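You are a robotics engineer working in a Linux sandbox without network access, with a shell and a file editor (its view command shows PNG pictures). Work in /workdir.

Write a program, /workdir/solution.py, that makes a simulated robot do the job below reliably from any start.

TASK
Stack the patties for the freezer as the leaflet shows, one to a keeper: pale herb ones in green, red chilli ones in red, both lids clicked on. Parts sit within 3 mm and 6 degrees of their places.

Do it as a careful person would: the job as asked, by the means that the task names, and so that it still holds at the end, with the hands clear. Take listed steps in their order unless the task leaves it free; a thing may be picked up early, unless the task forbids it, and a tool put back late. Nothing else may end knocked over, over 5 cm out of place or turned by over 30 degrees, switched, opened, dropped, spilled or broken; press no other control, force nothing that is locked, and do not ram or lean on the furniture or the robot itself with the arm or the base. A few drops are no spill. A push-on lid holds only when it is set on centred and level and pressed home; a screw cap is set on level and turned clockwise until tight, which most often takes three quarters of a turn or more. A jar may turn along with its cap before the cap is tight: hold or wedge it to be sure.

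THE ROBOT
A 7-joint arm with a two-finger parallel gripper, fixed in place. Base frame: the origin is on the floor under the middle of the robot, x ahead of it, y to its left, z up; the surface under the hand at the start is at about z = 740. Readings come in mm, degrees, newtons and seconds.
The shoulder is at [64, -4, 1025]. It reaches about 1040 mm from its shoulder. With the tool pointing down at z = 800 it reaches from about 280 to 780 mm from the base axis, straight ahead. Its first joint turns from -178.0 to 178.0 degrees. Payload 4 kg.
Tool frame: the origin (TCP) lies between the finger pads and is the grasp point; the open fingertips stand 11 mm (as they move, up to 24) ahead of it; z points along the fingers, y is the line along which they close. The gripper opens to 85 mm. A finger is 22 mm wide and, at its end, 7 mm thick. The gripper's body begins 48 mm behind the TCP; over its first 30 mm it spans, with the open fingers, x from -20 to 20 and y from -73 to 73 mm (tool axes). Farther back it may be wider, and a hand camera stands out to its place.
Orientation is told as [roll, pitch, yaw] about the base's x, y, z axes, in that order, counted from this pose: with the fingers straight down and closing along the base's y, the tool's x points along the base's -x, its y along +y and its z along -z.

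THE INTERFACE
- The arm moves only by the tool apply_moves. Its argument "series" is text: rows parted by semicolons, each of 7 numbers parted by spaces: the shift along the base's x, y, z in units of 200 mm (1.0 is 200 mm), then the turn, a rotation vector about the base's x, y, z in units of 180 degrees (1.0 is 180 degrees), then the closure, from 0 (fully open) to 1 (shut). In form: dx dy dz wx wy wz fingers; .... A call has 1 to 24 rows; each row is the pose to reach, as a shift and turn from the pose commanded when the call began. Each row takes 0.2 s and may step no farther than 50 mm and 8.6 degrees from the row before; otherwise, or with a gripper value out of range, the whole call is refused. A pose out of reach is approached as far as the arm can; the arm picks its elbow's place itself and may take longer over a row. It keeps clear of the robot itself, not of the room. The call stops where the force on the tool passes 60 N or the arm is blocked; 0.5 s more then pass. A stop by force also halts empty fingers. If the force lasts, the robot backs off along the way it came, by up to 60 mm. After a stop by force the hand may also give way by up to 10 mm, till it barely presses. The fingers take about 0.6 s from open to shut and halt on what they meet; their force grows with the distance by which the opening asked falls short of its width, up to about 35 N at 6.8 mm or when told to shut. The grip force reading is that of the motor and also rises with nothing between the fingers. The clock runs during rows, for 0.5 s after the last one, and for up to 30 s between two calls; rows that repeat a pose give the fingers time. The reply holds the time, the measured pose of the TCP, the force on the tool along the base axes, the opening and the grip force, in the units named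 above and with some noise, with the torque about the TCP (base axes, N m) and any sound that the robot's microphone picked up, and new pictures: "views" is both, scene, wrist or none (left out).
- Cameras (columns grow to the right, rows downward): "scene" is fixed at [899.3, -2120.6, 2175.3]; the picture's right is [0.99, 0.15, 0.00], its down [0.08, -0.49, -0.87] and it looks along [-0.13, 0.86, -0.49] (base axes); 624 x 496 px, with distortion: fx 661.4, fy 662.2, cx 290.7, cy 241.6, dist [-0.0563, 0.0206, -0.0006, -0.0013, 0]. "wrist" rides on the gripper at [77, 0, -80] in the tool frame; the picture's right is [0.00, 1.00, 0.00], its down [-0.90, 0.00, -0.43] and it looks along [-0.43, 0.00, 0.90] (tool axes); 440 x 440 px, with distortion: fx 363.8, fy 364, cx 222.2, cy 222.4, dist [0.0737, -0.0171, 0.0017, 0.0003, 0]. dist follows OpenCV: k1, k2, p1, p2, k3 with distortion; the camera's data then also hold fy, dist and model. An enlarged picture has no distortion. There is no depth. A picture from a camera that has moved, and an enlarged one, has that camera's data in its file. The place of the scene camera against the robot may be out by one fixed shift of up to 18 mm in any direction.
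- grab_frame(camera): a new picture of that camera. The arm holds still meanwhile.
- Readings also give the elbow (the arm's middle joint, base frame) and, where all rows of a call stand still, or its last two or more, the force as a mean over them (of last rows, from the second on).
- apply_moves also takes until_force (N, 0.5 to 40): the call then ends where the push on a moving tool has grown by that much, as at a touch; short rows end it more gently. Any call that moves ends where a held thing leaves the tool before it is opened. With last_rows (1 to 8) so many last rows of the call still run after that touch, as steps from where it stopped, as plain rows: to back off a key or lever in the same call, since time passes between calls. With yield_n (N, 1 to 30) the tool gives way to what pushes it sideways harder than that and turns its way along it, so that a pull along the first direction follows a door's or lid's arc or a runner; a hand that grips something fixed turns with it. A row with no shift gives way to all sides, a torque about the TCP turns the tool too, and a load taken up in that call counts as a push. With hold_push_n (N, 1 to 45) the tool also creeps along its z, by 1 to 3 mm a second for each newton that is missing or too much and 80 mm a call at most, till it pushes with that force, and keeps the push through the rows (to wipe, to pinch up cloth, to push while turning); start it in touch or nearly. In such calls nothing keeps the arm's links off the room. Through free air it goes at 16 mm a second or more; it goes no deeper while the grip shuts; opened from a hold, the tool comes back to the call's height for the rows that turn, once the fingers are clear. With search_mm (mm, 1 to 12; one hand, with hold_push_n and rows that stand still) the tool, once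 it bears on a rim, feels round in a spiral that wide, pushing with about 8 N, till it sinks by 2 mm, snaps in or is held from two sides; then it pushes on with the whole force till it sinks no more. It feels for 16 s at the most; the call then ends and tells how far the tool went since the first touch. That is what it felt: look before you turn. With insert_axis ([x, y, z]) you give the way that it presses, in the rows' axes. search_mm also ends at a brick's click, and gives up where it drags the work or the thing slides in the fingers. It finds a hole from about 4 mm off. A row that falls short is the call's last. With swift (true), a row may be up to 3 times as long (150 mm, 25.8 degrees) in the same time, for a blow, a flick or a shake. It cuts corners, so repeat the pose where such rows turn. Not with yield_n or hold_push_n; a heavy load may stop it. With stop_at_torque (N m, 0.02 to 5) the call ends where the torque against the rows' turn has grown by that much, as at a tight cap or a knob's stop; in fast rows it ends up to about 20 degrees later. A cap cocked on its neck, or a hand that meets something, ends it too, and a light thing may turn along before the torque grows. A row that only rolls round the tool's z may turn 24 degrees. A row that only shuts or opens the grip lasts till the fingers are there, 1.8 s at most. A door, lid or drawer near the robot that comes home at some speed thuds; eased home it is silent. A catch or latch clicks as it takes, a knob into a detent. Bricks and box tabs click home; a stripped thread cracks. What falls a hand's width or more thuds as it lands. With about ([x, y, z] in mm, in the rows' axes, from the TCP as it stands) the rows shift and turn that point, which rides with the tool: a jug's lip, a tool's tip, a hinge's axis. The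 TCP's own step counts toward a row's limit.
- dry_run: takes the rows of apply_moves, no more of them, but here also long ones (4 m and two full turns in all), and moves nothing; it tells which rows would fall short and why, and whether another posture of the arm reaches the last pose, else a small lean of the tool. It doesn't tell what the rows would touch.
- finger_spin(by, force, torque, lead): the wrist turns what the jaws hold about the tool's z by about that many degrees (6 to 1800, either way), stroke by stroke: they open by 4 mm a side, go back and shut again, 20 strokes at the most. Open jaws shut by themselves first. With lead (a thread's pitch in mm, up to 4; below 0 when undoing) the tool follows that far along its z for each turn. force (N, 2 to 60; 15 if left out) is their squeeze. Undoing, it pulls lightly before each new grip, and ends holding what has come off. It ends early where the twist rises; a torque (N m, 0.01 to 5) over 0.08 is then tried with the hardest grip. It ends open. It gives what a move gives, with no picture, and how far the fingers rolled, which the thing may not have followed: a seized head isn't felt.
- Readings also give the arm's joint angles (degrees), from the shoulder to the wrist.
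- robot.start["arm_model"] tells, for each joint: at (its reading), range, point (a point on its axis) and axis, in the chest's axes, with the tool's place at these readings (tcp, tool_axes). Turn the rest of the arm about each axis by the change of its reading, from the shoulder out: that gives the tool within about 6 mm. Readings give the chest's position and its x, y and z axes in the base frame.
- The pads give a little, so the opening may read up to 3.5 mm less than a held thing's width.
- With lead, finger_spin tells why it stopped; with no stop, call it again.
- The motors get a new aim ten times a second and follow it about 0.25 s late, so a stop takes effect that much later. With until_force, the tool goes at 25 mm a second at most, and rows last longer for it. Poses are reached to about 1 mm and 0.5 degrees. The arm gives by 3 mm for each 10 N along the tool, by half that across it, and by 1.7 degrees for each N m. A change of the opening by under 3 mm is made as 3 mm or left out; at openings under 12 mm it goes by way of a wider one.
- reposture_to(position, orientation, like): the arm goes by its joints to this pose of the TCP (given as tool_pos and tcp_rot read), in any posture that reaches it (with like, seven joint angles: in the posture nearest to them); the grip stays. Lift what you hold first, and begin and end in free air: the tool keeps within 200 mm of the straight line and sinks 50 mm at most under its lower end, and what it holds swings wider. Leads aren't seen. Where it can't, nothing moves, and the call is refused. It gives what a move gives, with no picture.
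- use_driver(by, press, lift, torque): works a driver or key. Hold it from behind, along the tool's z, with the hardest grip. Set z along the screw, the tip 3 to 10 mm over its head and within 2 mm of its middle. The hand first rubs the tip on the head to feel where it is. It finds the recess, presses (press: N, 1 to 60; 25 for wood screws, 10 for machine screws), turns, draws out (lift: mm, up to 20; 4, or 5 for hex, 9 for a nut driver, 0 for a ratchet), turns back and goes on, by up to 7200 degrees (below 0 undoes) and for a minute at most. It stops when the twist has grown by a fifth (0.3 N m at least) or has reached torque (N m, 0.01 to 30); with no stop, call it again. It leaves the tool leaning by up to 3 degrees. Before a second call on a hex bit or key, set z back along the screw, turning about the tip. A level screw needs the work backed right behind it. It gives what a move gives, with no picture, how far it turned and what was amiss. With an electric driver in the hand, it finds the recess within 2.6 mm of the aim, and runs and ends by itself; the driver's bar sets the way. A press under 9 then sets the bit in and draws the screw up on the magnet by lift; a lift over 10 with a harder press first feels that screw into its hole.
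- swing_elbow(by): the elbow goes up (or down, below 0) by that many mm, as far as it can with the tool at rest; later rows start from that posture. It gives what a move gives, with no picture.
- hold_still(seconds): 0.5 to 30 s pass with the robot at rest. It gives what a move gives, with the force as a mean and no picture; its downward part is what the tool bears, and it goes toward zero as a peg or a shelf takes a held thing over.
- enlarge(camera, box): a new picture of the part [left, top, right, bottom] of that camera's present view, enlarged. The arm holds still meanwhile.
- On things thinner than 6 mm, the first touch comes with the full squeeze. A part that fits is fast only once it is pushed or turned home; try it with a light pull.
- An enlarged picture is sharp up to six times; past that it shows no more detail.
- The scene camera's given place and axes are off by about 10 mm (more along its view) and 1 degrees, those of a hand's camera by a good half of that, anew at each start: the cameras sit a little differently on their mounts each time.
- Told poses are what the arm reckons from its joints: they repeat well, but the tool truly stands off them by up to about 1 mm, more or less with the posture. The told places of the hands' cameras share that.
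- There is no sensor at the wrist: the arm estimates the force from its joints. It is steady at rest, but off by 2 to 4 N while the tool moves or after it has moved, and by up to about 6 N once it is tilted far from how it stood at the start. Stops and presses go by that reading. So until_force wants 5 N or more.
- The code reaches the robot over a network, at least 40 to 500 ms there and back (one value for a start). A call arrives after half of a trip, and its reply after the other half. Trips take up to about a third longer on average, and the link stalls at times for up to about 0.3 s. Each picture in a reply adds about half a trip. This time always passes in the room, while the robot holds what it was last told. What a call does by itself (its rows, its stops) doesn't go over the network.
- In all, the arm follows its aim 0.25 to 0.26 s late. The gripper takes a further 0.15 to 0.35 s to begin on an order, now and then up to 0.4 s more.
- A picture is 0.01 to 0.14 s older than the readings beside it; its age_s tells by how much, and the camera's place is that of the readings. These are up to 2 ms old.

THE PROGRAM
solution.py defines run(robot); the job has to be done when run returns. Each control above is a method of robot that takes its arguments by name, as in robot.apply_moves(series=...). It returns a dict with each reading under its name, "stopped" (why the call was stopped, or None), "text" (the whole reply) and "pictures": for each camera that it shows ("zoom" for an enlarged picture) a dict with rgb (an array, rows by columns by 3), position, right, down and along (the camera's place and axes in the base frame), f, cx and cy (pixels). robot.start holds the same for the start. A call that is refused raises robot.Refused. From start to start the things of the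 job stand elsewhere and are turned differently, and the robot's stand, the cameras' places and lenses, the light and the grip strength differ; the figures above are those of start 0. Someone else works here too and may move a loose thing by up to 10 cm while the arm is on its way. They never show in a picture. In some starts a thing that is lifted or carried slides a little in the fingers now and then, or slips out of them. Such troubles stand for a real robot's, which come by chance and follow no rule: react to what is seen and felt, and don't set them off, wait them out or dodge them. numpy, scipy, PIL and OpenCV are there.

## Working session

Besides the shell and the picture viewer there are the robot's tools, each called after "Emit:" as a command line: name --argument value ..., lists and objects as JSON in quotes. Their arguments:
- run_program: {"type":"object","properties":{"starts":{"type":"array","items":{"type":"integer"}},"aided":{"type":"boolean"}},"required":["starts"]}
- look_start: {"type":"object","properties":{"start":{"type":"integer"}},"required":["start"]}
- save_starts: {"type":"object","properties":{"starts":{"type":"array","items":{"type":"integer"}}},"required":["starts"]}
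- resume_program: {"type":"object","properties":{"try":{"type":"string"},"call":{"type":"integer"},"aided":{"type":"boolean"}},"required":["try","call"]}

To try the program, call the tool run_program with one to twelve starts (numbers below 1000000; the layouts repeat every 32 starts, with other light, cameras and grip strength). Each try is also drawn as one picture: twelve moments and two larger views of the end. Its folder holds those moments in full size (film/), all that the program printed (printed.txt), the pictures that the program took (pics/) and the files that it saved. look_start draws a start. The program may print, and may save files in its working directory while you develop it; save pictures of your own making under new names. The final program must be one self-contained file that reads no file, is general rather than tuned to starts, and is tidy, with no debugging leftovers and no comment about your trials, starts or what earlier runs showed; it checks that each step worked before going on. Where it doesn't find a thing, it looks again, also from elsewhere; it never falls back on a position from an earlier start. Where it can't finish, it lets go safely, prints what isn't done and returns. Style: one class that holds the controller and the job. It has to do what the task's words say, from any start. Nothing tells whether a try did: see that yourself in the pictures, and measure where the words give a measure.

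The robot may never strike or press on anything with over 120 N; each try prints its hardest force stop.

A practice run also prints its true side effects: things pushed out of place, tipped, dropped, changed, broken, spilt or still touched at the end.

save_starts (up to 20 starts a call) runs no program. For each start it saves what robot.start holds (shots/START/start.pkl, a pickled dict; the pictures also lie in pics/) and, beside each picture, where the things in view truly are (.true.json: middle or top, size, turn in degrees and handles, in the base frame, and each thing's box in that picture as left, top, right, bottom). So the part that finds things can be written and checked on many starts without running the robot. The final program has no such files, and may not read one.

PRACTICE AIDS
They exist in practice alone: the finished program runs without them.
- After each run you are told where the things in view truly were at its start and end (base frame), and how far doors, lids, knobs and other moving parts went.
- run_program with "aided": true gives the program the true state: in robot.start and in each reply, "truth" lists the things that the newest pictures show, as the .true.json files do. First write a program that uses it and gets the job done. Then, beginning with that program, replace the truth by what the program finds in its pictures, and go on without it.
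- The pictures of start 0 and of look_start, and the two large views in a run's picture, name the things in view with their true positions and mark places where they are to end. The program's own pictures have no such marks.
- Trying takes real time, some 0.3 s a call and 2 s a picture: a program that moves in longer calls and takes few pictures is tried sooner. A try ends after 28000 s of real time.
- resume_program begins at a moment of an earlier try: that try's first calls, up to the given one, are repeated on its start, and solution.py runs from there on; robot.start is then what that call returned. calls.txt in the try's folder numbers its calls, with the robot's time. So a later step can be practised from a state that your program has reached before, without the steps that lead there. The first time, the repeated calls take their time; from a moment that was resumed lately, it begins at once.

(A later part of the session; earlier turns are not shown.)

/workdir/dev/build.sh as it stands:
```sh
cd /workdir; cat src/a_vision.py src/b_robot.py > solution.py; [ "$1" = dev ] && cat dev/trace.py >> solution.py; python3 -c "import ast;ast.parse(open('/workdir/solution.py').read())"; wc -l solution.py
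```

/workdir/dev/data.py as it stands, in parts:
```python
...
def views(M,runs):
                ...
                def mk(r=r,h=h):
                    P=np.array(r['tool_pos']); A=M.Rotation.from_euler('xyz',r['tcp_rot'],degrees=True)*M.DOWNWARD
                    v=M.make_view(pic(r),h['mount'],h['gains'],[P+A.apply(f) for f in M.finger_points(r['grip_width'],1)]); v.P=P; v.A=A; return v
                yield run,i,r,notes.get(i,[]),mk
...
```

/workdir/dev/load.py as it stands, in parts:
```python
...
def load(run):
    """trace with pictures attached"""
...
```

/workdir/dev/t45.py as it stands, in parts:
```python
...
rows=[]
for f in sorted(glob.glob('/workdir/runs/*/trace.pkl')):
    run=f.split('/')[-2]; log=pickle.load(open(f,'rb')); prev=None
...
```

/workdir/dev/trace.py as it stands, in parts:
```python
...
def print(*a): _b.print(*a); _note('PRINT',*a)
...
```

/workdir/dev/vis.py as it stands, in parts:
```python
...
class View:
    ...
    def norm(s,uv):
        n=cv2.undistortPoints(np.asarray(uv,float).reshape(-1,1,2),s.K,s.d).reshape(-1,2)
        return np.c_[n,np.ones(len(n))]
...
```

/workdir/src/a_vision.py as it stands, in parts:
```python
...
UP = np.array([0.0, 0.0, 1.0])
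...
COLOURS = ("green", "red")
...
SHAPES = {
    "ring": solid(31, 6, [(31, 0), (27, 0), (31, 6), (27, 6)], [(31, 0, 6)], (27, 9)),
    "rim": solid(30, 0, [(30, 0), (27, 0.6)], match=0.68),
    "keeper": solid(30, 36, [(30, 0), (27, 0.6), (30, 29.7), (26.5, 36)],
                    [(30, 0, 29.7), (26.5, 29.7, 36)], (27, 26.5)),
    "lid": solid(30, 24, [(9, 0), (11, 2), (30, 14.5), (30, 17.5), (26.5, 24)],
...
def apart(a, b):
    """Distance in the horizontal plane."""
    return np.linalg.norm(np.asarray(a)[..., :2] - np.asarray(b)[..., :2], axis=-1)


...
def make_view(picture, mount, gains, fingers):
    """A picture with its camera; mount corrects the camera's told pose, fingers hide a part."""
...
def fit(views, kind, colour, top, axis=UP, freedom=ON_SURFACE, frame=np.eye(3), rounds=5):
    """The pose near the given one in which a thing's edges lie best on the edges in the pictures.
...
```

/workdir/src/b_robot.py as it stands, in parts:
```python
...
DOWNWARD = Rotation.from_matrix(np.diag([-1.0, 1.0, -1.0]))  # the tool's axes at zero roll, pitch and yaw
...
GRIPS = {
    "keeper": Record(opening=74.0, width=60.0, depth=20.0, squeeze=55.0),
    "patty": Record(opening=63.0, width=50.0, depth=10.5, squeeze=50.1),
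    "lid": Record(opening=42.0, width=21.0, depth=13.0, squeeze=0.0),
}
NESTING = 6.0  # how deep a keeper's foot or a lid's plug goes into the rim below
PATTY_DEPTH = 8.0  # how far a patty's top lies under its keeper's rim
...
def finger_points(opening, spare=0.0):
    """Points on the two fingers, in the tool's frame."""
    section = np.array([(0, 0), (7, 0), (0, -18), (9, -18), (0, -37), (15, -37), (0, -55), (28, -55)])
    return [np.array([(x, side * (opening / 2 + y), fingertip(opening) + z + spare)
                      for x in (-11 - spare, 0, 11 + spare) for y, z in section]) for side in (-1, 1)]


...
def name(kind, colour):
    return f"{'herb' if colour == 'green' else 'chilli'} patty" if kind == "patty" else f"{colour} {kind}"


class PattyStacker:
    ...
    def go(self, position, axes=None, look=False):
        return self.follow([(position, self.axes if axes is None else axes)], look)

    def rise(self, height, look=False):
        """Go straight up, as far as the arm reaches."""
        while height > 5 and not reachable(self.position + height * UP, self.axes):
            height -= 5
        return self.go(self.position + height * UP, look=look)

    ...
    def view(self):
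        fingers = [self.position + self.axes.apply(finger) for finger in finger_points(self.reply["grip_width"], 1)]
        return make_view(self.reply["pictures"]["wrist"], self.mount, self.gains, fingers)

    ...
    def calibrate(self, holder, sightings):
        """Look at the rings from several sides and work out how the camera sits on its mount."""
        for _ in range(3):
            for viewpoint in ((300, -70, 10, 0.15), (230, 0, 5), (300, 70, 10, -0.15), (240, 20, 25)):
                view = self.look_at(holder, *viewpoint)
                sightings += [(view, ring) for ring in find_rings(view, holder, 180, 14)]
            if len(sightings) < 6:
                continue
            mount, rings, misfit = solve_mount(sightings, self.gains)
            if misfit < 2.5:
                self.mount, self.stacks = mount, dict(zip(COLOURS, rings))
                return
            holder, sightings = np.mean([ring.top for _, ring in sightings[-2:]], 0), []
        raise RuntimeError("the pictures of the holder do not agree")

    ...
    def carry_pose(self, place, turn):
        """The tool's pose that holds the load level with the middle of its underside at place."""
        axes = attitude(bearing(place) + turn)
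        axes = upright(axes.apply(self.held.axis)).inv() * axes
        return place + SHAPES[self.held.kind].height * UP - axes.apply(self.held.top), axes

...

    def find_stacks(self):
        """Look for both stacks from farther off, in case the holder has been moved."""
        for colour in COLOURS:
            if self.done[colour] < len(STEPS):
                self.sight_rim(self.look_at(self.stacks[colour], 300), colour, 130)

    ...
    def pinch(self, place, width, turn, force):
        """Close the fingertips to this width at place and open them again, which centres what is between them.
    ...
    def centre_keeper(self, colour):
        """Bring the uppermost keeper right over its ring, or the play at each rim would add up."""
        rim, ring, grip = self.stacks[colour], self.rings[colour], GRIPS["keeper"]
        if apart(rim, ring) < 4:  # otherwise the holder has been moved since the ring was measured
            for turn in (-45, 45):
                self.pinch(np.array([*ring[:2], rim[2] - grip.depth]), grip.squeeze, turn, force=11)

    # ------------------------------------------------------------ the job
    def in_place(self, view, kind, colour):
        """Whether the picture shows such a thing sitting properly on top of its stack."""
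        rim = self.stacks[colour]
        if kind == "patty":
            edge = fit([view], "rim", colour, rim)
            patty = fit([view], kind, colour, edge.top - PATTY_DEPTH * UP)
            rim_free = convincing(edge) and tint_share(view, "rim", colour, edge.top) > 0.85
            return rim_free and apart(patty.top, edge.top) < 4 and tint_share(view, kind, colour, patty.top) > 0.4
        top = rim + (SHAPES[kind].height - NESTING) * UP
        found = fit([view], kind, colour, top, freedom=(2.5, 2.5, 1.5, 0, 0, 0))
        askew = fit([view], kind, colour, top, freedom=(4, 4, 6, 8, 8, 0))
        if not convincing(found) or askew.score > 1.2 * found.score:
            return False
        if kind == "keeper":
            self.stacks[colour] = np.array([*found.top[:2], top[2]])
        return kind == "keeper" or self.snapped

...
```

```bash
cd /workdir && cat src/a_vision.py
```

```text
"""Stack patties in keepers on the holder, three to a colour, and click both lids on.

Everything is found with the wrist camera. Lengths are in mm and angles in degrees.
A round thing's pose is the middle of its top face (top) and the direction of its axis.
"""
from contextlib import suppress
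from copy import deepcopy
from types import SimpleNamespace as Record

import cv2
import numpy as np
from scipy.ndimage import gaussian_filter1d, map_coordinates, maximum_filter, maximum_filter1d, uniform_filter1d
from scipy.optimize import least_squares
from scipy.spatial.transform import Rotation, Slerp

UP = np.array([0.0, 0.0, 1.0])
TABLE = 740.0
TABLE_RGB = np.array([84.0, 62.0, 44.0])  # pictures are balanced so that the table looks like this
COLOURS = ("green", "red")


def solid(radius, height, edges, blocks=(), hollow=(0, 0), rough=0.3, match=0.75):
    """A round shape. blocks: its cylinders (radius, from depth, to depth), less the hollow (radius, depth);
    edges: the circles (radius, depth) that show in a picture; rough: how far they stray from circles;
    match: the share of them that a picture from close by has to bear out.
    """
    return Record(radius=radius, height=height, edges=edges, blocks=blocks, hollow=hollow, rough=rough, match=match)


SHAPES = {
    "ring": solid(31, 6, [(31, 0), (27, 0), (31, 6), (27, 6)], [(31, 0, 6)], (27, 9)),
    "rim": solid(30, 0, [(30, 0), (27, 0.6)], match=0.68),
    "keeper": solid(30, 36, [(30, 0), (27, 0.6), (30, 29.7), (26.5, 36)],
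                    [(30, 0, 29.7), (26.5, 29.7, 36)], (27, 26.5)),
    "lid": solid(30, 24, [(9, 0), (11, 2), (30, 14.5), (30, 17.5), (26.5, 24)],
                 [(11, 2, 14.5), (30, 14.5, 17.5), (26.5, 17.5, 24)], match=0.78),
    "patty": solid(25.5, 19, [(23, 2), (24.6, 7), (24.6, 12), (23, 17)],
                   [(23, 2, 17), (24.6, 7, 12)], rough=1.0, match=0.8),
    "plate": solid(95, 13, [(95, 0)], rough=1.2, match=0.98),
}
HOLDER = Record(length=210.0, width=105.0, top=TABLE + 12, ring_gap=110.0, ring_offset=6.5)
RING_TOP = HOLDER.top + SHAPES["ring"].height
LEAFLET = Record(width=420.0, depth=190.0, height=265.0)

# How far a fit may shift (mm) and turn (degrees) a thing along and about x, y and z.
NEARBY = (4, 4, 0, 0, 0, 0)
ON_SURFACE = (8, 8, 0, 0, 0, 0)
ANY_POSE = (8, 8, 8, 20, 20, 20)


def unit(vector):
    return vector / np.linalg.norm(vector, axis=-1, keepdims=True)


def direction(angle):
    angle = np.radians(angle)
    return np.stack([np.cos(angle), np.sin(angle), 0 * angle], -1)


def apart(a, b):
    """Distance in the horizontal plane."""
    return np.linalg.norm(np.asarray(a)[..., :2] - np.asarray(b)[..., :2], axis=-1)


def slant(axis):
    return np.degrees(np.arccos(np.clip(axis[2], -1, 1)))


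def upright(axis):
    """The shortest turn that takes the vertical to axis."""
    hinge = np.cross(UP, axis) + [1e-9, 0, 0]
    return Rotation.from_rotvec(unit(hinge) * slant(axis), degrees=True)


def cylinder(top, axis, radius, height):
    circle = upright(axis).apply(radius * direction(np.arange(0, 360, 20)))
    return np.concatenate([top + circle, top + circle - axis * height])


def middle(thing):
    return thing.top - thing.axis * SHAPES[thing.kind].height / 2


def hull(thing):
    return np.concatenate([cylinder(thing.top - start * thing.axis, thing.axis, radius, end - start)
                           for radius, start, end in SHAPES[thing.kind].blocks])


def sunk(thing):
    """How deep a thing in this pose would reach into the table."""
    return max(TABLE - hull(thing)[:, 2].min(), 0)


# ---------------------------------------------------------------- pictures

def make_view(picture, mount, gains, fingers):
    """A picture with its camera; mount corrects the camera's told pose, fingers hide a part."""
    told = Rotation.from_matrix(np.array([picture[k] for k in ("right", "down", "along")]).T)
    view = Record(told=told, told_origin=np.array(picture["position"], float),
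                  focal=np.array([picture["f"], picture.get("fy", picture["f"])]),
                  centre=np.array([picture["cx"], picture["cy"]]),
                  distortion=picture.get("dist", np.zeros(5)), raw=picture["rgb"], fingers=fingers)
    develop(view, mount, gains)
    return view


def camera_pose(view, mount):
    return (view.told_origin + view.told.apply(mount[:3]),
            (view.told * Rotation.from_rotvec(mount[3:6], degrees=True)).as_matrix())


def develop(view, mount, gains):
    view.origin, view.axes = camera_pose(view, mount)
    view.rgb = cv2.GaussianBlur(view.raw.astype(np.float32), (0, 0), 0.7) * np.float32(gains)
    for finger in view.fingers:
        hide(view, finger)


def hide(view, points):
    """Blank the part of the picture that the hull of these points covers."""
    pixels = project(view, points, field=2.5)
    pixels = pixels[np.isfinite(pixels[:, 0])]
    if len(pixels) > 2:
        mask = np.zeros(view.rgb.shape[:2], np.uint8)
        cv2.fillConvexPoly(mask, cv2.convexHull(pixels.astype(np.int32)), 1)
        view.rgb[mask > 0] = np.nan


def project(view, points, field=1.0):
    local = (points - view.origin) @ view.axes
    depth = np.where(local[..., 2] > 1, local[..., 2], np.nan)
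    x, y = local[..., 0] / depth, local[..., 1] / depth
    k1, k2, p1, p2, k3 = view.distortion
    r = np.where(x * x + y * y < field, x * x + y * y, np.nan)
    scale = 1 + r * (k1 + r * (k2 + r * k3))
    return view.centre + view.focal * np.stack([x * scale + 2 * p1 * x * y + p2 * (r + 2 * x * x),
                                                y * scale + 2 * p2 * x * y + p1 * (r + 2 * y * y)], -1)


def sample(view, image, points):
    """The image's values at these places; nan where they are out of sight."""
    pixels = np.nan_to_num(project(view, points), nan=-9)
    return map_coordinates(image, [pixels[..., 1], pixels[..., 0]], order=1, cval=np.nan)


def contrast(kind, colour):
    """Weights for red, green and blue that make such a thing brighter than what lies round it."""
    if kind in ("plate", "leaflet"):
        return np.float32([0, 0.5, 0.5])
    if colour == "red":
        return np.float32([1, -0.5, -0.5])
    return np.float32([1, 0, -1] if kind == "patty" else [-0.5, 1, -0.5])


def tinted(rgb, kind, colour):
    """Which of these pixels have the colour of such a thing."""
    r, g, b = np.log(np.moveaxis(rgb, -1, 0) + 6)
    meaty = g - b > 0.27 * (r - g) + 0.04
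    if kind == "patty":
        yellowish = rgb @ np.float32([-1, 3, -2]) > 0  # a matter of hue, which glare leaves as it is
        if colour == "red":
            return meaty & ~yellowish & (r > 4.3) & (r - g > 0.4)
        return meaty & yellowish & (r > 4.85) & (r > g) & (r - b > 0.36)
    if colour == "green":
        return r - g < -0.08
    return r - g > 0.25 if kind == "ring" else ~meaty & (r - g > 0.33)


def colours_at(view, points):
    """The colours at these places; nan where they are out of sight."""
    pixels = np.nan_to_num(project(view, points), nan=-9).astype(np.float32)
    return cv2.remap(view.rgb, pixels, None, cv2.INTER_LINEAR, borderValue=(np.nan,) * 3)


def tint_share(view, kind, colour, top, axis=UP):
    """How much of what shows of a thing in this pose has the thing's colour."""
    probes = {"ring": (0, [28.9]), "rim": (0, [28.5]), "lid": (16, [8, 16, 24])}
    depth, radii = probes.get(kind, (SHAPES[kind].height / 2, [6, 12, 18]))
    spokes = upright(axis).apply(direction(np.arange(0, 360, 15)))
    colours = colours_at(view, top - depth * axis + np.multiply.outer(radii, spokes))
    return tinted(colours, kind, colour).sum() / max(np.isfinite(colours[..., 0]).sum(), 1)


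# ---------------------------------------------------------------- fitting shapes to pictures

def contour(kind, top, axis, eye):
    """Points on those edges of a thing that show from eye, and the directions across them."""
    shape, frame = SHAPES[kind], upright(axis)
    eye = frame.inv().apply(eye - top)
    points, tangents = [], []
    for radius, depth in shape.edges:
        angles = np.linspace(0, 360, int(min(2.4 * radius, 90)), endpoint=False)
        points.append(radius * direction(angles) - depth * UP)
        tangents.append(direction(angles + 90))
    for radius, start, end in shape.blocks:
        for side in (-1, 1) if np.hypot(*eye[:2]) > radius else ():
            angle = np.degrees(np.arctan2(eye[1], eye[0]) + side * np.arccos(radius / np.hypot(*eye[:2])))
            depths = np.arange(start + 3, end - 3, 4.0)
            points.append(radius * direction(angle) - np.outer(depths, UP))
            tangents.append(np.tile(UP, (len(depths), 1)))
    points, tangents = np.concatenate(points), np.concatenate(tangents)
    rays = unit(eye - points)
    behind = -30 if kind == "patty" else 1  # a patty is rounded: only its silhouette shows
    along = points[:, None] + rays[:, None] * np.arange(behind, 60, 1.5)[:, None]
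    r, depth = np.hypot(along[..., 0], along[..., 1]), -along[..., 2]
    filled = np.zeros(r.shape, bool)
    for radius, start, end in shape.blocks:
        filled |= (r < radius - 0.05) & (start < depth) & (depth < end)
    shown = ~(filled & ((r > shape.hollow[0] + 0.05) | (depth > shape.hollow[1]))).any(1)
    across = unit(np.cross(tangents, rays))
    across *= np.sign((across * (points + shape.height / 2 * UP)).sum(1, keepdims=True))
    return top + frame.apply(points[shown]), frame.apply(across[shown])


def edge_table(view, kind, colour, points, across, offsets):
    """How much of an edge there is at these offsets across each point: from 0 to 1, or nan if out of sight."""
    pixel = np.linalg.norm(view.origin - points.mean(0)) / view.focal[0] / (offsets[1] - offsets[0])
    colours = colours_at(view, points[:, None] + across[:, None] * offsets[:, None])
    step, around = max(round(pixel), 1), 2 * int(2.5 * pixel + 1) + 1
    change = np.roll(colours, step, 1) - np.roll(colours, -step, 1)
    if kind in ("patty", "plate"):
        change = np.maximum(change @ contrast(kind, colour), 0)
    else:
        change = np.linalg.norm(change, axis=2)
    change[:, :step] = change[:, -step:] = 0
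    peak = maximum_filter1d(np.nan_to_num(change), around, axis=1)
    sharpness = 1 - uniform_filter1d(np.nan_to_num(change), 2 * around + 1, axis=1) / (peak + 0.01)
    return (change / (peak + (8 if kind == "patty" else 3))) ** 2 * np.clip(2.5 * sharpness, 0, 1)


def fit(views, kind, colour, top, axis=UP, freedom=ON_SURFACE, frame=np.eye(3), rounds=5):
    """The pose near the given one in which a thing's edges lie best on the edges in the pictures.

    freedom counts along the columns of frame. Of the result, seen is the share of the thing's edges
    that is in sight, and match the share of these that the pictures bear out.
    """
    rough, chance = SHAPES[kind].rough, np.random.default_rng(0)
    freedom, moved = np.array(freedom) + 1e-6, np.zeros(6)
    for scale in 0.5 ** np.arange(rounds):
        contours = [contour(kind, top, axis, view.origin) for view in views]
        points, across = (np.concatenate(part) for part in zip(*contours))
        slopes = np.c_[across @ frame, np.radians(np.cross(points - top, across) @ frame)]
        spread = np.clip(scale * np.array([6, 6, 6, 12, 12, 12]), scale * freedom, freedom)
        moves = chance.uniform(-1, 1, (1200, 6)) * spread
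        moves[0] = 0
        shifts = moves @ slopes.T
        span = 2.5 * shifts.std()
        offsets = np.linspace(-span - 3, span + 3, 81)
        spacing = offsets[1] - offsets[0]
        table = np.concatenate([edge_table(view, kind, colour, *edges, offsets)
                                for view, edges in zip(views, contours)])
        merit = gaussian_filter1d(np.nan_to_num(table, nan=0.15), max(0.1 * span, 0.5 * rough) / spacing, axis=1)
        scores = merit[np.arange(len(merit)), np.rint(shifts / spacing + 40).astype(int).clip(0, 80)].mean(1)
        ranking = np.argsort(0.02 * (((moved + moves) / freedom) ** 2).sum(1) - scores)
        move = moves[ranking[:1 if scale > 0.3 else 6]].mean(0)
        moved += move
        top, axis = top + frame @ move[:3], Rotation.from_rotvec(frame @ move[3:], degrees=True).apply(axis)
    distance = np.linalg.norm(views[0].origin - top)
    near = np.where(abs(offsets - (slopes @ move)[:, None]) < rough + 0.5 * distance / views[0].focal[0], table, 0)
    seen, borne_out = np.isfinite(near).all(1), near.max(1) > 0.35
    return Record(kind=kind, colour=colour, top=top, axis=axis, views=len(views), score=scores[ranking[0]],
                  seen=seen.mean(), match=borne_out.sum() / max(seen.sum(), 1),
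                  distance=distance, ray=(top - views[0].origin) @ views[0].axes)


def candidates(view, kind, colour, height, centre, reach):
    """Places near centre where the picture resembles such a thing with its top at this height."""
    shape, cell = SHAPES[kind], 4.0 if kind == "plate" else 1.5
    hollow = kind in ("ring", "rim", "keeper")
    radius, depth = (28.6, 0) if hollow else max(shape.edges)
    steps = np.arange(-reach - radius - 10, reach + radius + 10, cell)
    grid = np.stack(np.meshgrid(centre[0] + steps, centre[1] + steps, [height - depth]), -1)[:, :, 0]
    plan = sample(view, view.rgb @ contrast(kind, colour), grid)
    rows, columns = np.gradient(plan)
    scale = np.hypot(rows, columns) + 4
    rows, columns = (np.nan_to_num(part / scale).astype(np.float32) for part in (rows, columns))
    count = int((radius + 8) / cell)
    y, x = np.mgrid[-count:count + 1, -count:count + 1] * cell
    r = np.hypot(x, y) + 1e-6
    if hollow:
        ring = np.exp(-((r - radius - 1.8) / 1.5) ** 2) - np.exp(-((r - radius + 1.8) / 1.5) ** 2)
    else:
        ring = np.exp(-((r - radius) / (2 * cell)) ** 2)
    ring /= abs(ring).sum()
    vote = -cv2.filter2D(columns, -1, ring * x / r) - cv2.filter2D(rows, -1, ring * y / r)
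    peaks = (vote == maximum_filter(vote, count | 1)) & (vote > 0.07) & (apart(grid, centre) < reach)
    return [np.array([*place[:2], height]) for place in grid[peaks][np.argsort(-vote[peaks])][:8]]


def convincing(thing):
    return (thing.seen > (0.45 if thing.kind in ("plate", "rim") else 0.6)
            and thing.match > SHAPES[thing.kind].match - thing.distance / 4000)


def in_full_view(view, thing):
    shape = SHAPES[thing.kind]
    outline = cylinder(thing.top + 5 * thing.axis, thing.axis, shape.radius + 5, shape.height + 5)
    return np.isfinite(sample(view, view.rgb[..., 0], outline)).mean() > 0.9


def find(view, kind, colour, centre, reach, support):
    """Upright things of one sort near centre; support tells how high the surface is at a place."""
    shape, found = SHAPES[kind], []
    for place in candidates(view, kind, colour, support(centre) + shape.height, centre, reach):
        rise = support(place) + shape.height - place[2]
        place = place + (place - view.origin) * rise / (place[2] - view.origin[2])
        if kind == "plate" or tint_share(view, kind, colour, place) > 0.6:
            found.append(fit([view], kind, colour, place))
    return [thing for thing in found if convincing(thing)]


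def likeliest(things):
    """Of things that claim the same place, the best attested; a keeper fits a lid's shape fairly well too."""
    kept = []
    for thing in sorted(things, key=lambda thing: (-thing.views, 0.08 * (thing.kind == "lid") - thing.score)):
        if all(np.linalg.norm(middle(thing) - middle(other)) > 35 for other in kept):
            kept.append(thing)
    return kept


def tint_mask(view, kind, colour):
    """An image that is near 1 where the picture has the colour of such a thing."""
    return cv2.GaussianBlur(np.float32(tinted(view.rgb, kind, colour)), (0, 0), 1.5)


def patches(view, kind, colour):
    """Places on the table where a patch of about the size of such a thing has its colour."""
    grid = np.moveaxis(np.mgrid[-400:400:4, -400:400:4, :1], 0, -1)[:, :, 0] + [*view.origin[:2], TABLE + 15]
    plan = np.nan_to_num(sample(view, tint_mask(view, kind, colour), grid))
    near, wide = cv2.blur(plan, (9, 9)), cv2.blur(plan, (35, 35))
    merit = cv2.GaussianBlur(plan, (0, 0), 5)
    return list(grid[(merit == maximum_filter(merit, 15)) & (near > 0.45) & (wide < 0.4)])


def poses_near(views, kind, colour, spot, skyline):
    """Well-fitting poses, however tilted, of such a thing within some 11 cm of spot; the best come first."""
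    shape, chance = SHAPES[kind], np.random.default_rng(0)
    masks = [tint_mask(view, kind, colour) for view in views]

    def covered(points):
        shares = np.array([sample(view, mask, points) for view, mask in zip(views, masks)])
        return np.where(np.isfinite(shares).sum(0) > 1, np.nan_to_num(shares, nan=1).min(0), 0)

    middles = np.mgrid[-110:111:4, -110:111:4, 8:150:4].reshape(3, -1).T + [spot[0], spot[1], TABLE]
    middles = middles[covered(middles) > 0.6]
    middles = chance.permutation(middles[middles[:, 2] > skyline(middles) + 3])[:1200]
    if not len(middles):
        return []
    axes = np.array([UP * np.cos(np.radians(tilt)) + direction(angle) * np.sin(np.radians(tilt))
                     for tilt in range(0, 181, 18)
                     for angle in np.linspace(0, 360, 1 + int(17 * np.sin(np.radians(tilt))), endpoint=False)])
    core = np.concatenate([0.9 * (radius * direction(np.arange(0, 360, 30)) + (shape.height / 2 - depth) * UP)
                           for radius, *depths in shape.blocks for depth in depths])
    merit = np.array([covered(middles[:, None] + upright(axis).apply(core)).mean(1) for axis in axes])
    fits = []
    for index in np.argsort(-merit.max(1))[:70]:
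        top = middles[merit[index].argmax()] + axes[index] * shape.height / 2
        fits.append(fit(views, kind, colour, top, axes[index], ANY_POSE, rounds=3))
    fits = [fit(views, kind, colour, middle(thing) + sunk(thing) * UP + way * thing.axis * shape.height / 2,
                way * thing.axis, ANY_POSE)
            for thing in sorted(fits, key=lambda thing: -thing.score)[:8] for way in (1, -1)]
    for thing in fits:
        if kind == "patty" and thing.axis[2] < 0:
            thing.top, thing.axis = 2 * middle(thing) - thing.top, -thing.axis
    fits = [thing for thing in fits if sunk(thing) < 3.5 and middle(thing)[2] > skyline(middle(thing))]
    return sorted(filter(convincing, fits), key=lambda thing: -thing.score)


# ---------------------------------------------------------------- the leaflet and the camera's mount

def leaflet_face(leaflet):
    """Points on the leaflet's board; foot is the middle of its lower edge, facing points to its back."""
    side = direction(leaflet.facing + 90) * LEAFLET.width
    rise = direction(leaflet.facing) * LEAFLET.depth + UP * LEAFLET.height
    return leaflet.foot + np.mgrid[-0.5:0.5:25j, 0:1:20j].reshape(2, -1).T @ np.array([side, rise])


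def find_leaflet(views):
    """The pose at which the lower and side edges of a pale, leaning board fit the pictures best."""
    along, up = np.linspace(-0.48, 0.48, 13), np.linspace(0.03, 0.6, 6)
    border = np.r_[np.c_[along, 0 * along], np.c_[0 * up - 0.5, up], np.c_[0 * up + 0.5, up]]
    outward = np.r_[[(0, -1)] * 13, [(-1, 0)] * 6, [(1, 0)] * 6] / np.array([LEAFLET.width, 325.0])
    images = [view.rgb @ contrast("leaflet", None) for view in views]

    def merit(poses, gap):
        foot = np.c_[poses[:, :2], np.full(len(poses), TABLE)][:, None]
        side = LEAFLET.width * direction(poses[:, 2] + 90)[:, None]
        rise = (LEAFLET.depth * direction(poses[:, 2]) + LEAFLET.height * UP)[:, None]
        total, count = 0, 0
        for view, image in zip(views, images):
            inner, outer = (sample(view, image, foot + side * at[:, :1] + rise * at[:, 1:])
                            for at in (border - gap * outward, border + gap * outward))
            jump = np.minimum(inner, 130) - outer - np.maximum(outer - 80, 0)
            total, count = total + np.nan_to_num(jump), count + np.isfinite(jump)
        return (total / np.maximum(count, 1)).mean(1)

    poses = np.array([(*(reach * direction(bearing))[:2], bearing + turn) for reach in range(450, 1100, 20)
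                      for bearing in np.arange(-90, 100, 1200 / reach) for turn in range(-42, 43, 6)])
    best = poses[merit(poses, 16).argmax()]
    for gap, step in ((8, (5, 5, 1.5)), (4, (2, 2, 0.5))):
        poses = best + np.mgrid[-4:5, -4:5, -4:5].reshape(3, -1).T * step
        best = poses[merit(poses, gap).argmax()]
    return Record(foot=np.array([*best[:2], TABLE]), facing=best[2])


def on_white(view, ring):
    """Whether a ring has its colour, judged against the white holder inside it so that the light does not matter."""
    circles = ring.top + np.multiply.outer([28.9, 18], direction(np.arange(0, 360, 15)))
    band, inside = np.log(np.nanmedian(colours_at(view, circles), 1) + 6)
    r, g, b = band - inside
    return b < -0.35 and (r - g > 0.25 if ring.colour == "red" else r - g < -0.05)


def find_rings(view, centre, reach, doubt):
    """The holder's two rings, if both are in sight; their apparent height may be out by doubt."""
    rings = []
    for colour in COLOURS:
        fits = [fit([view], "ring", colour, place, freedom=(8, 8, 10, 0, 0, 0))
                for height in RING_TOP + np.arange(-doubt, doubt + 1, 14)
                for place in candidates(view, "ring", colour, height, centre, reach)[:4]]
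        rings.append([ring for ring in fits if convincing(ring) and on_white(view, ring)])
    pairs = [(green, red) for green in rings[0] for red in rings[1]
             if abs(apart(green.top, red.top) - HOLDER.ring_gap) < 6]
    return max(pairs, key=lambda pair: pair[0].match + pair[1].match, default=())


def solve_mount(sightings, gains):
    """The camera's mounting error that makes all sightings (view, ring) of the two rings agree.

    Also gives the rings' middles and the mean misfit.
    """
    def misfit(x):
        centres, errors = x[7:].reshape(2, 2), []
        for (view, ring), ray in zip(sightings, rays):
            origin, axes = camera_pose(view, x)
            ray = axes @ ray
            place = origin + ray * (RING_TOP + x[6] - origin[2]) / ray[2]
            errors.append((place[:2] - centres[COLOURS.index(ring.colour)]) * 1000 / ring.distance)
        priors = [x[:7] / [8, 8, 15, 0.6, 0.6, 0.6, 0.4], [(apart(*centres) - HOLDER.ring_gap) / 0.1]]
        return np.concatenate(priors + errors)

    for _ in range(2):
        rays = [ring.ray for _, ring in sightings]
        centres = [np.mean([ring.top[:2] for _, ring in sightings if ring.colour == c], 0) for c in COLOURS]
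        result = least_squares(misfit, np.r_[np.zeros(7), np.ravel(centres)], loss="soft_l1")
        mount, centres = result.x[:6], np.c_[result.x[7:].reshape(2, 2), [RING_TOP] * 2]
        for view, _ in sightings:
            develop(view, mount, gains)
        sightings = [(view, fit([view], "ring", ring.colour, centres[COLOURS.index(ring.colour)], freedom=NEARBY))
                     for view, ring in sightings]
    return mount, centres, np.mean(abs(result.fun[8:]))


def white_balance(views):
    """Gains that give the brown table, which fills most of these views, its standard colour."""
    pixels = np.concatenate([view.raw[:290:4, ::4].reshape(-1, 3) for view in views]).astype(float)
    red, green = pixels[:, 0], pixels[:, 1]
    pixels = pixels[(red > 1.08 * green) & (red < 2 * green) & (green < np.percentile(green, 65))]
    return TABLE_RGB / np.median(pixels, 0)
```

```bash
cd /workdir && cat dev/t31.py | head -40; ls runs/047_start248 runs/047_start248/pics | head -20; ls -d runs/04*
```

```text
from data import *
import warnings,json; warnings.simplefilter('ignore')
M=module(); globals().update({k:v for k,v in M.__dict__.items() if not k.startswith('__')})
def raw(f,g=np.ones(3)):
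    p=json.load(open(f[:-3]+'json')); p['rgb']=cv2.imread(f)[...,::-1].copy(); return make_view(p,np.zeros(6),g,[])
if __name__=='__main__':
  for n in ('008','012'):
    v=raw('/workdir/runs/038_start30/pics/%s_wrist.png'%n)
    for c in COLOURS:
        for place in candidates(v,'ring',c,RING_TOP,np.array([455.,338,0]),90)[:2]:
            r=fit([v],'ring',c,place,freedom=(8,8,10,0,0,0))
            col=lambda rad:np.nanmedian(colours_at(v,r.top+np.multiply.outer(rad,direction(np.arange(0,360,15)))).reshape(-1,3),0)
            print(n,c,r.top.round(),'match %.2f'%r.match,convincing(r),'tint %.2f inside %.2f'%(tint_share(v,'ring',c,r.top),tint_share(v,'keeper',c,r.top)),col([28.9]).round(),col([6,12,18]).round())
  G=[]
  for d in sorted(glob.glob('/workdir/runs/03[3678]_start*')):
    F=sorted(glob.glob(d+'/pics/*_wrist.png'))
    V=[raw(f) for f in (F[5:8] if 'start30' not in d else F[5:8])]
    G.append(white_balance(V)); print(d[14:],G[-1].round(2),np.log(G[-1]/G[-1][1])[[0,2]].round(2))
runs/047_start248:
calls.txt
film
film.png
notes.txt
pics
printed.txt
solution.py
trace.pkl

runs/047_start248/pics:
000_scene.json
000_scene.png
000_wrist.json
000_wrist.png
005_wrist.json
005_wrist.png
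006_wrist.json
006_wrist.png
008_wrist.json
runs/044_start220
runs/044_start224
runs/044_start245
runs/044_start248
runs/044_start249
runs/044_start269
runs/044_start270
runs/044_start30
runs/045_start1012
runs/045_start1013
runs/045_start1014
runs/045_start1015
runs/045_start1016
runs/045_start1017
runs/045_start1018
runs/045_start1019
runs/045_start1020
runs/045_start1021
runs/045_start1022
runs/045_start1023
runs/046_start25
runs/046_start28
runs/047_start224
runs/047_start248
runs/047_start5
runs/047_start9
runs/048_start5
runs/048_start67
runs/048_start72
runs/049_start36
runs/049_start5
runs/049_start67
runs/049_start72
```

```bash
cd /workdir/dev && cat > t49.py <<'E'
"""patty offset in its keeper as measured after release, against the truth"""
from t31 import *
import os
out=[]
for f in sorted(glob.glob('/workdir/runs/*/trace.pkl')):
    run=f.split('/')[-2]
    if not any(run.startswith(a) for a in sys.argv[1:]): continue
    log=pickle.load(open(f,'rb'))
    for i,(k,kw,r) in enumerate(log[:-3]):
        H=r.get('held')
        if not H or H['kind']!='patty' or not r.get('truth'): continue
        if log[i+1][2]['grip_width']<r['grip_width']+6 or not log[i+2][2].get('truth'): continue
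        rim=H['stacks'][H['colour']]; e=log[i+2][2]; c=H['colour']
        pf=f[:-9]+'pics/%03d_wrist.png'%(i+2)
        if not os.path.exists(pf) or apart(r['tool_pos'],rim)>30: continue
        p=dict(e['pictures']['wrist']); p['rgb']=cv2.imread(pf)[...,::-1].copy()
        P=np.array(e['tool_pos']); A=Rotation.from_euler('xyz',e['tcp_rot'],degrees=True)*DOWNWARD
        v=make_view(p,H['mount'],H['gains'],[P+A.apply(x) for x in finger_points(e['grip_width'],1)])
        edge=fit([v],'rim',c,rim); pa=fit([v],'patty',c,edge.top-PATTY_DEPTH*UP)
        near=lambda n,q:np.array(min([t for t in e['truth'] if t['name']==n],key=lambda t:np.linalg.norm(np.subtract(t['centre'],q)))['centre'],float)
        try: tp=near(name('patty',c),rim-18*UP); tk=near(name('keeper',c),rim-18*UP)
        except ValueError: continue
        if abs(tp[2]-tk[2])>3: continue
        y=A.apply([0,1,0]); F=np.array([np.cross(y,UP),y]).T
        out.append((c,(pa.top-edge.top)@F,(tp-tk)@F,pa.match,pa.seen))
for c in COLOURS:
    m=np.array([o[1] for o in out if o[0]==c]); t=np.array([o[2] for o in out if o[0]==c])
    print(c,len(m),'meas',m.mean(0).round(2),m.std(0).round(2),'true',t.mean(0).round(2),t.std(0).round(2),'err',(m-t).mean(0).round(2),(m-t).std(0).round(2),'corr',[np.corrcoef(m[:,k],t[:,k])[0,1].round(2) for k in (0,1)],'slope',[np.polyfit(m[:,k],t[:,k],1).round(2) for k in(0,1)])
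    print(np.percentile(np.linalg.norm(m,axis=1),[50,90,100]),np.percentile(np.linalg.norm(t,axis=1),[50,75,90,100]))
E
cat data.py | head -20; OMP_NUM_THREADS=1 python3 t49.py 043 044 046 047
```

```text
"""all calibrated views of the 025 runs, with truth"""
import sys; sys.path.insert(0,'/workdir/dev')
from load import *
import re
def views(M,runs):
    for run in runs:
        log=load(run); h=next(r['held'] for _,_,r in log if 'held' in r)
        notes={}
        for l in open('/workdir/runs/%s/notes.txt'%run): notes.setdefault(int(l.split()[0]),[]).append(l[12:].strip())
        for i,(k,kw,r) in enumerate(log):
            if 'wrist' in (r.get('pictures') or {}) and i>0:
                def mk(r=r,h=h):
                    P=np.array(r['tool_pos']); A=M.Rotation.from_euler('xyz',r['tcp_rot'],degrees=True)*M.DOWNWARD
                    v=M.make_view(pic(r),h['mount'],h['gains'],[P+A.apply(f) for f in M.finger_points(r['grip_width'],1)]); v.P=P; v.A=A; return v
                yield run,i,r,notes.get(i,[]),mk
RUNS=['025_start%d'%s for s in (1,2,6,7,8,9,10,11)]
def module(files=('src/a_vision.py','src/b_robot.py')):
    import types; M=types.ModuleType('M'); exec(''.join(open('/workdir/'+f).read() for f in files),M.__dict__); return M
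def view_at(M,run,i):
    for _,j,r,notes,mk in views(M,[run]):
green 19 meas [-0.73  0.1 ] [4.88 3.28] true [0.03 0.27] [0.87 1.12] err [-0.76 -0.18] [4.82 3.74] corr [np.float64(0.16), np.float64(-0.27)] slope [array([0.03, 0.05]), array([-0.09,  0.28])]
[ 4.21796666  9.45655714 10.38084957] [1.41420495 1.70772063 2.04830768 2.23606457]
red 15 meas [-0.49  1.26] [3.76 2.99] true [-0.01 -0.81] [1.07 1.1 ] err [-0.49  2.07] [4.19 3.15] corr [np.float64(-0.28), np.float64(0.04)] slope [array([-0.08, -0.05]), array([ 0.01, -0.83])]
[3.08176822 8.67599152 9.07619348] [1.41421356 2.00021577 2.2334649  2.82691916]
```

```bash
cd /workdir/dev && cat load.py
```

```text
import pickle, glob, sys, cv2, numpy as np
def load(run):
    """trace with pictures attached"""
    log=pickle.load(open('/workdir/runs/%s/trace.pkl'%run,'rb'))
    f=sorted(glob.glob('/workdir/runs/%s/pics/*_wrist.png'%run),key=lambda x:int(x.split('/')[-1].split('_')[0]))
    rs=[r for _,_,r in log if 'wrist' in (r.get('pictures') or {})]
    if len(f)==len(rs)-1: f=[None]+f
    assert len(f)==len(rs),(len(f),len(rs))
    for r,x in zip(rs,f): r['pictures']['wrist']['file']=x
    return log
def pic(r):
    p=dict(r['pictures']['wrist']); p['rgb']=cv2.imread(p['file'])[...,::-1].copy(); return p
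if __name__=='__main__':
    import subprocess
    log=load(sys.argv[1]); fs=[]
    for a in sys.argv[3:]:
        lo,hi=(a.split('-')*2)[:2] if '-' not in a else a.split('-')
        fs+=[(i,log[i][2]['pictures']['wrist']['file']) for i in range(int(lo),min(int(hi)+1,len(log))) if 'wrist' in (log[i][2].get('pictures') or {})]
    ims=[]
    for i,f in fs:
        im=cv2.imread(f); cv2.putText(im,str(i),(2,14),0,0.5,(0,255,255),1); ims.append(cv2.resize(im,(330,330),interpolation=cv2.INTER_AREA))
    c=int(sys.argv[2])
    while len(ims)%c: ims.append(np.zeros_like(ims[0]))
    cv2.imwrite('/tmp/s.png',np.vstack([np.hstack(ims[i:i+c]) for i in range(0,len(ims),c)]))
```

```bash
cd /workdir/dev && python3 - <<'E'
s=open('t49.py').read()
s=s.replace("log=pickle.load(open(f,'rb'))","log=load(run)")
s=s.replace("""        pf=f[:-9]+'pics/%03d_wrist.png'%(i+2)
        if not os.path.exists(pf) or apart(r['tool_pos'],rim)>30: continue
        p=dict(e['pictures']['wrist']); p['rgb']=cv2.imread(pf)[...,::-1].copy()
""","""        if 'wrist' not in (e.get('pictures') or {}) or apart(r['tool_pos'],rim)>30: continue
        p=pic(e)
""")
open('t49.py','w').write(s)
E
OMP_NUM_THREADS=1 python3 t49.py 043 044 046 047
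```

```text
green 36 meas [0.01 0.1 ] [0.81 0.96] true [0.19 0.2 ] [0.96 1.15] err [-0.18 -0.1 ] [0.52 0.49] corr [np.float64(0.84), np.float64(0.91)] slope [array([0.99, 0.18]), array([1.09, 0.09])]
[1.18105191 1.91954491 2.31148036] [1.41420495 1.99999695 2.23605465 2.23716955]
red 36 meas [-0.27 -0.19] [0.75 1.14] true [-0.22 -0.53] [1.14 1.28] err [-0.05  0.35] [0.58 0.5 ] corr [np.float64(0.89), np.float64(0.92)] slope [array([1.36, 0.14]), array([ 1.03, -0.34])]
[1.15798974 1.88500803 3.73978751] [1.70849165 2.23604414 2.23606798 3.16227329]
```

```bash
cd /workdir && python3 - <<'E'
p='src/b_robot.py'; s=open(p).read()
def rep(a,b):
    global s
    assert s.count(a)==1,a
    s=s.replace(a,b)
rep('''    def rise(self, height, look=False):''','''    def settle(self, position, axes):
        """Go to a pose, and again until the joints' friction leaves next to nothing of the way."""
        for _ in range(6):
            self.go(position, axes)
            if apart(self.position, position) < 0.35:
                return

    def rise(self, height, look=False):''')
rep('''            for _ in range(2):
                self.go(*self.carry_pose(rim + nudge + 3 * UP, turn))
''','''            self.settle(*self.carry_pose(rim + nudge + 3 * UP, turn))
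''')
rep('''            for _ in range(2):
                self.go(position, axes)
''','''            self.settle(position, axes)
''')
rep('''                for _ in range(3):
                    self.go(position, axes)
''','''                self.settle(position, axes)
''')
rep('''        """Bring the uppermost keeper right over its ring, or the play at each rim would add up."""
        rim, ring, grip = self.stacks[colour], self.rings[colour], GRIPS["keeper"]
        if apart(rim, ring) < 4:  # otherwise the holder has been moved since the ring was measured
            for turn in (-45, 45):
                self.pinch(np.array([*ring[:2], rim[2] - grip.depth]), grip.squeeze, turn, force=11)
''','''        """Bring the keeper just filled, and its patty, over their ring, or the play at each rim would add up."""
        rim, ring, grip = self.stacks[colour], self.rings[colour], GRIPS["keeper"]
        if apart(rim, ring) < 4:  # otherwise the holder has been moved since the ring was measured
            edge, patty = self.sight_patty(self.view(), colour)
            aim = ring - 0.3 * (patty.top - edge.top)
            for turn in (-45, 45):
                self.pinch(np.array([*aim[:2], rim[2] - grip.depth]), grip.squeeze, turn, force=11)
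''')
rep('''    def find_stacks(self):''','''    def sight_patty(self, view, colour):
        """The uppermost rim of a stack and the patty inside it, as they fit the picture best."""
        edge = fit([view], "rim", colour, self.stacks[colour])
        return edge, fit([view], "patty", colour, edge.top - PATTY_DEPTH * UP)

    def find_stacks(self):''')
rep('''        rim = self.stacks[colour]
        if kind == "patty":
            edge = fit([view], "rim", colour, rim)
            patty = fit([view], kind, colour, edge.top - PATTY_DEPTH * UP)
''','''        if kind == "patty":
            edge, patty = self.sight_patty(view, colour)
''')
rep('''        top = rim + (SHAPES[kind].height - NESTING) * UP
''','''        top = self.stacks[colour] + (SHAPES[kind].height - NESTING) * UP
''')
open(p,'w').write(s)
p='src/a_vision.py'; s=open(p).read()
rep('ring_offset=6.5','ring_offset=8.0')
open(p,'w').write(s)
E
sed -n '/def view(self/,/def look(self/p' src/b_robot.py; sh dev/build.sh dev; awk 'length>120' src/*.py
```

```text
    def view(self):
        fingers = [self.position + self.axes.apply(finger) for finger in finger_points(self.reply["grip_width"], 1)]
        return make_view(self.reply["pictures"]["wrist"], self.mount, self.gains, fingers)

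    def look(self):
1375 solution.py
```

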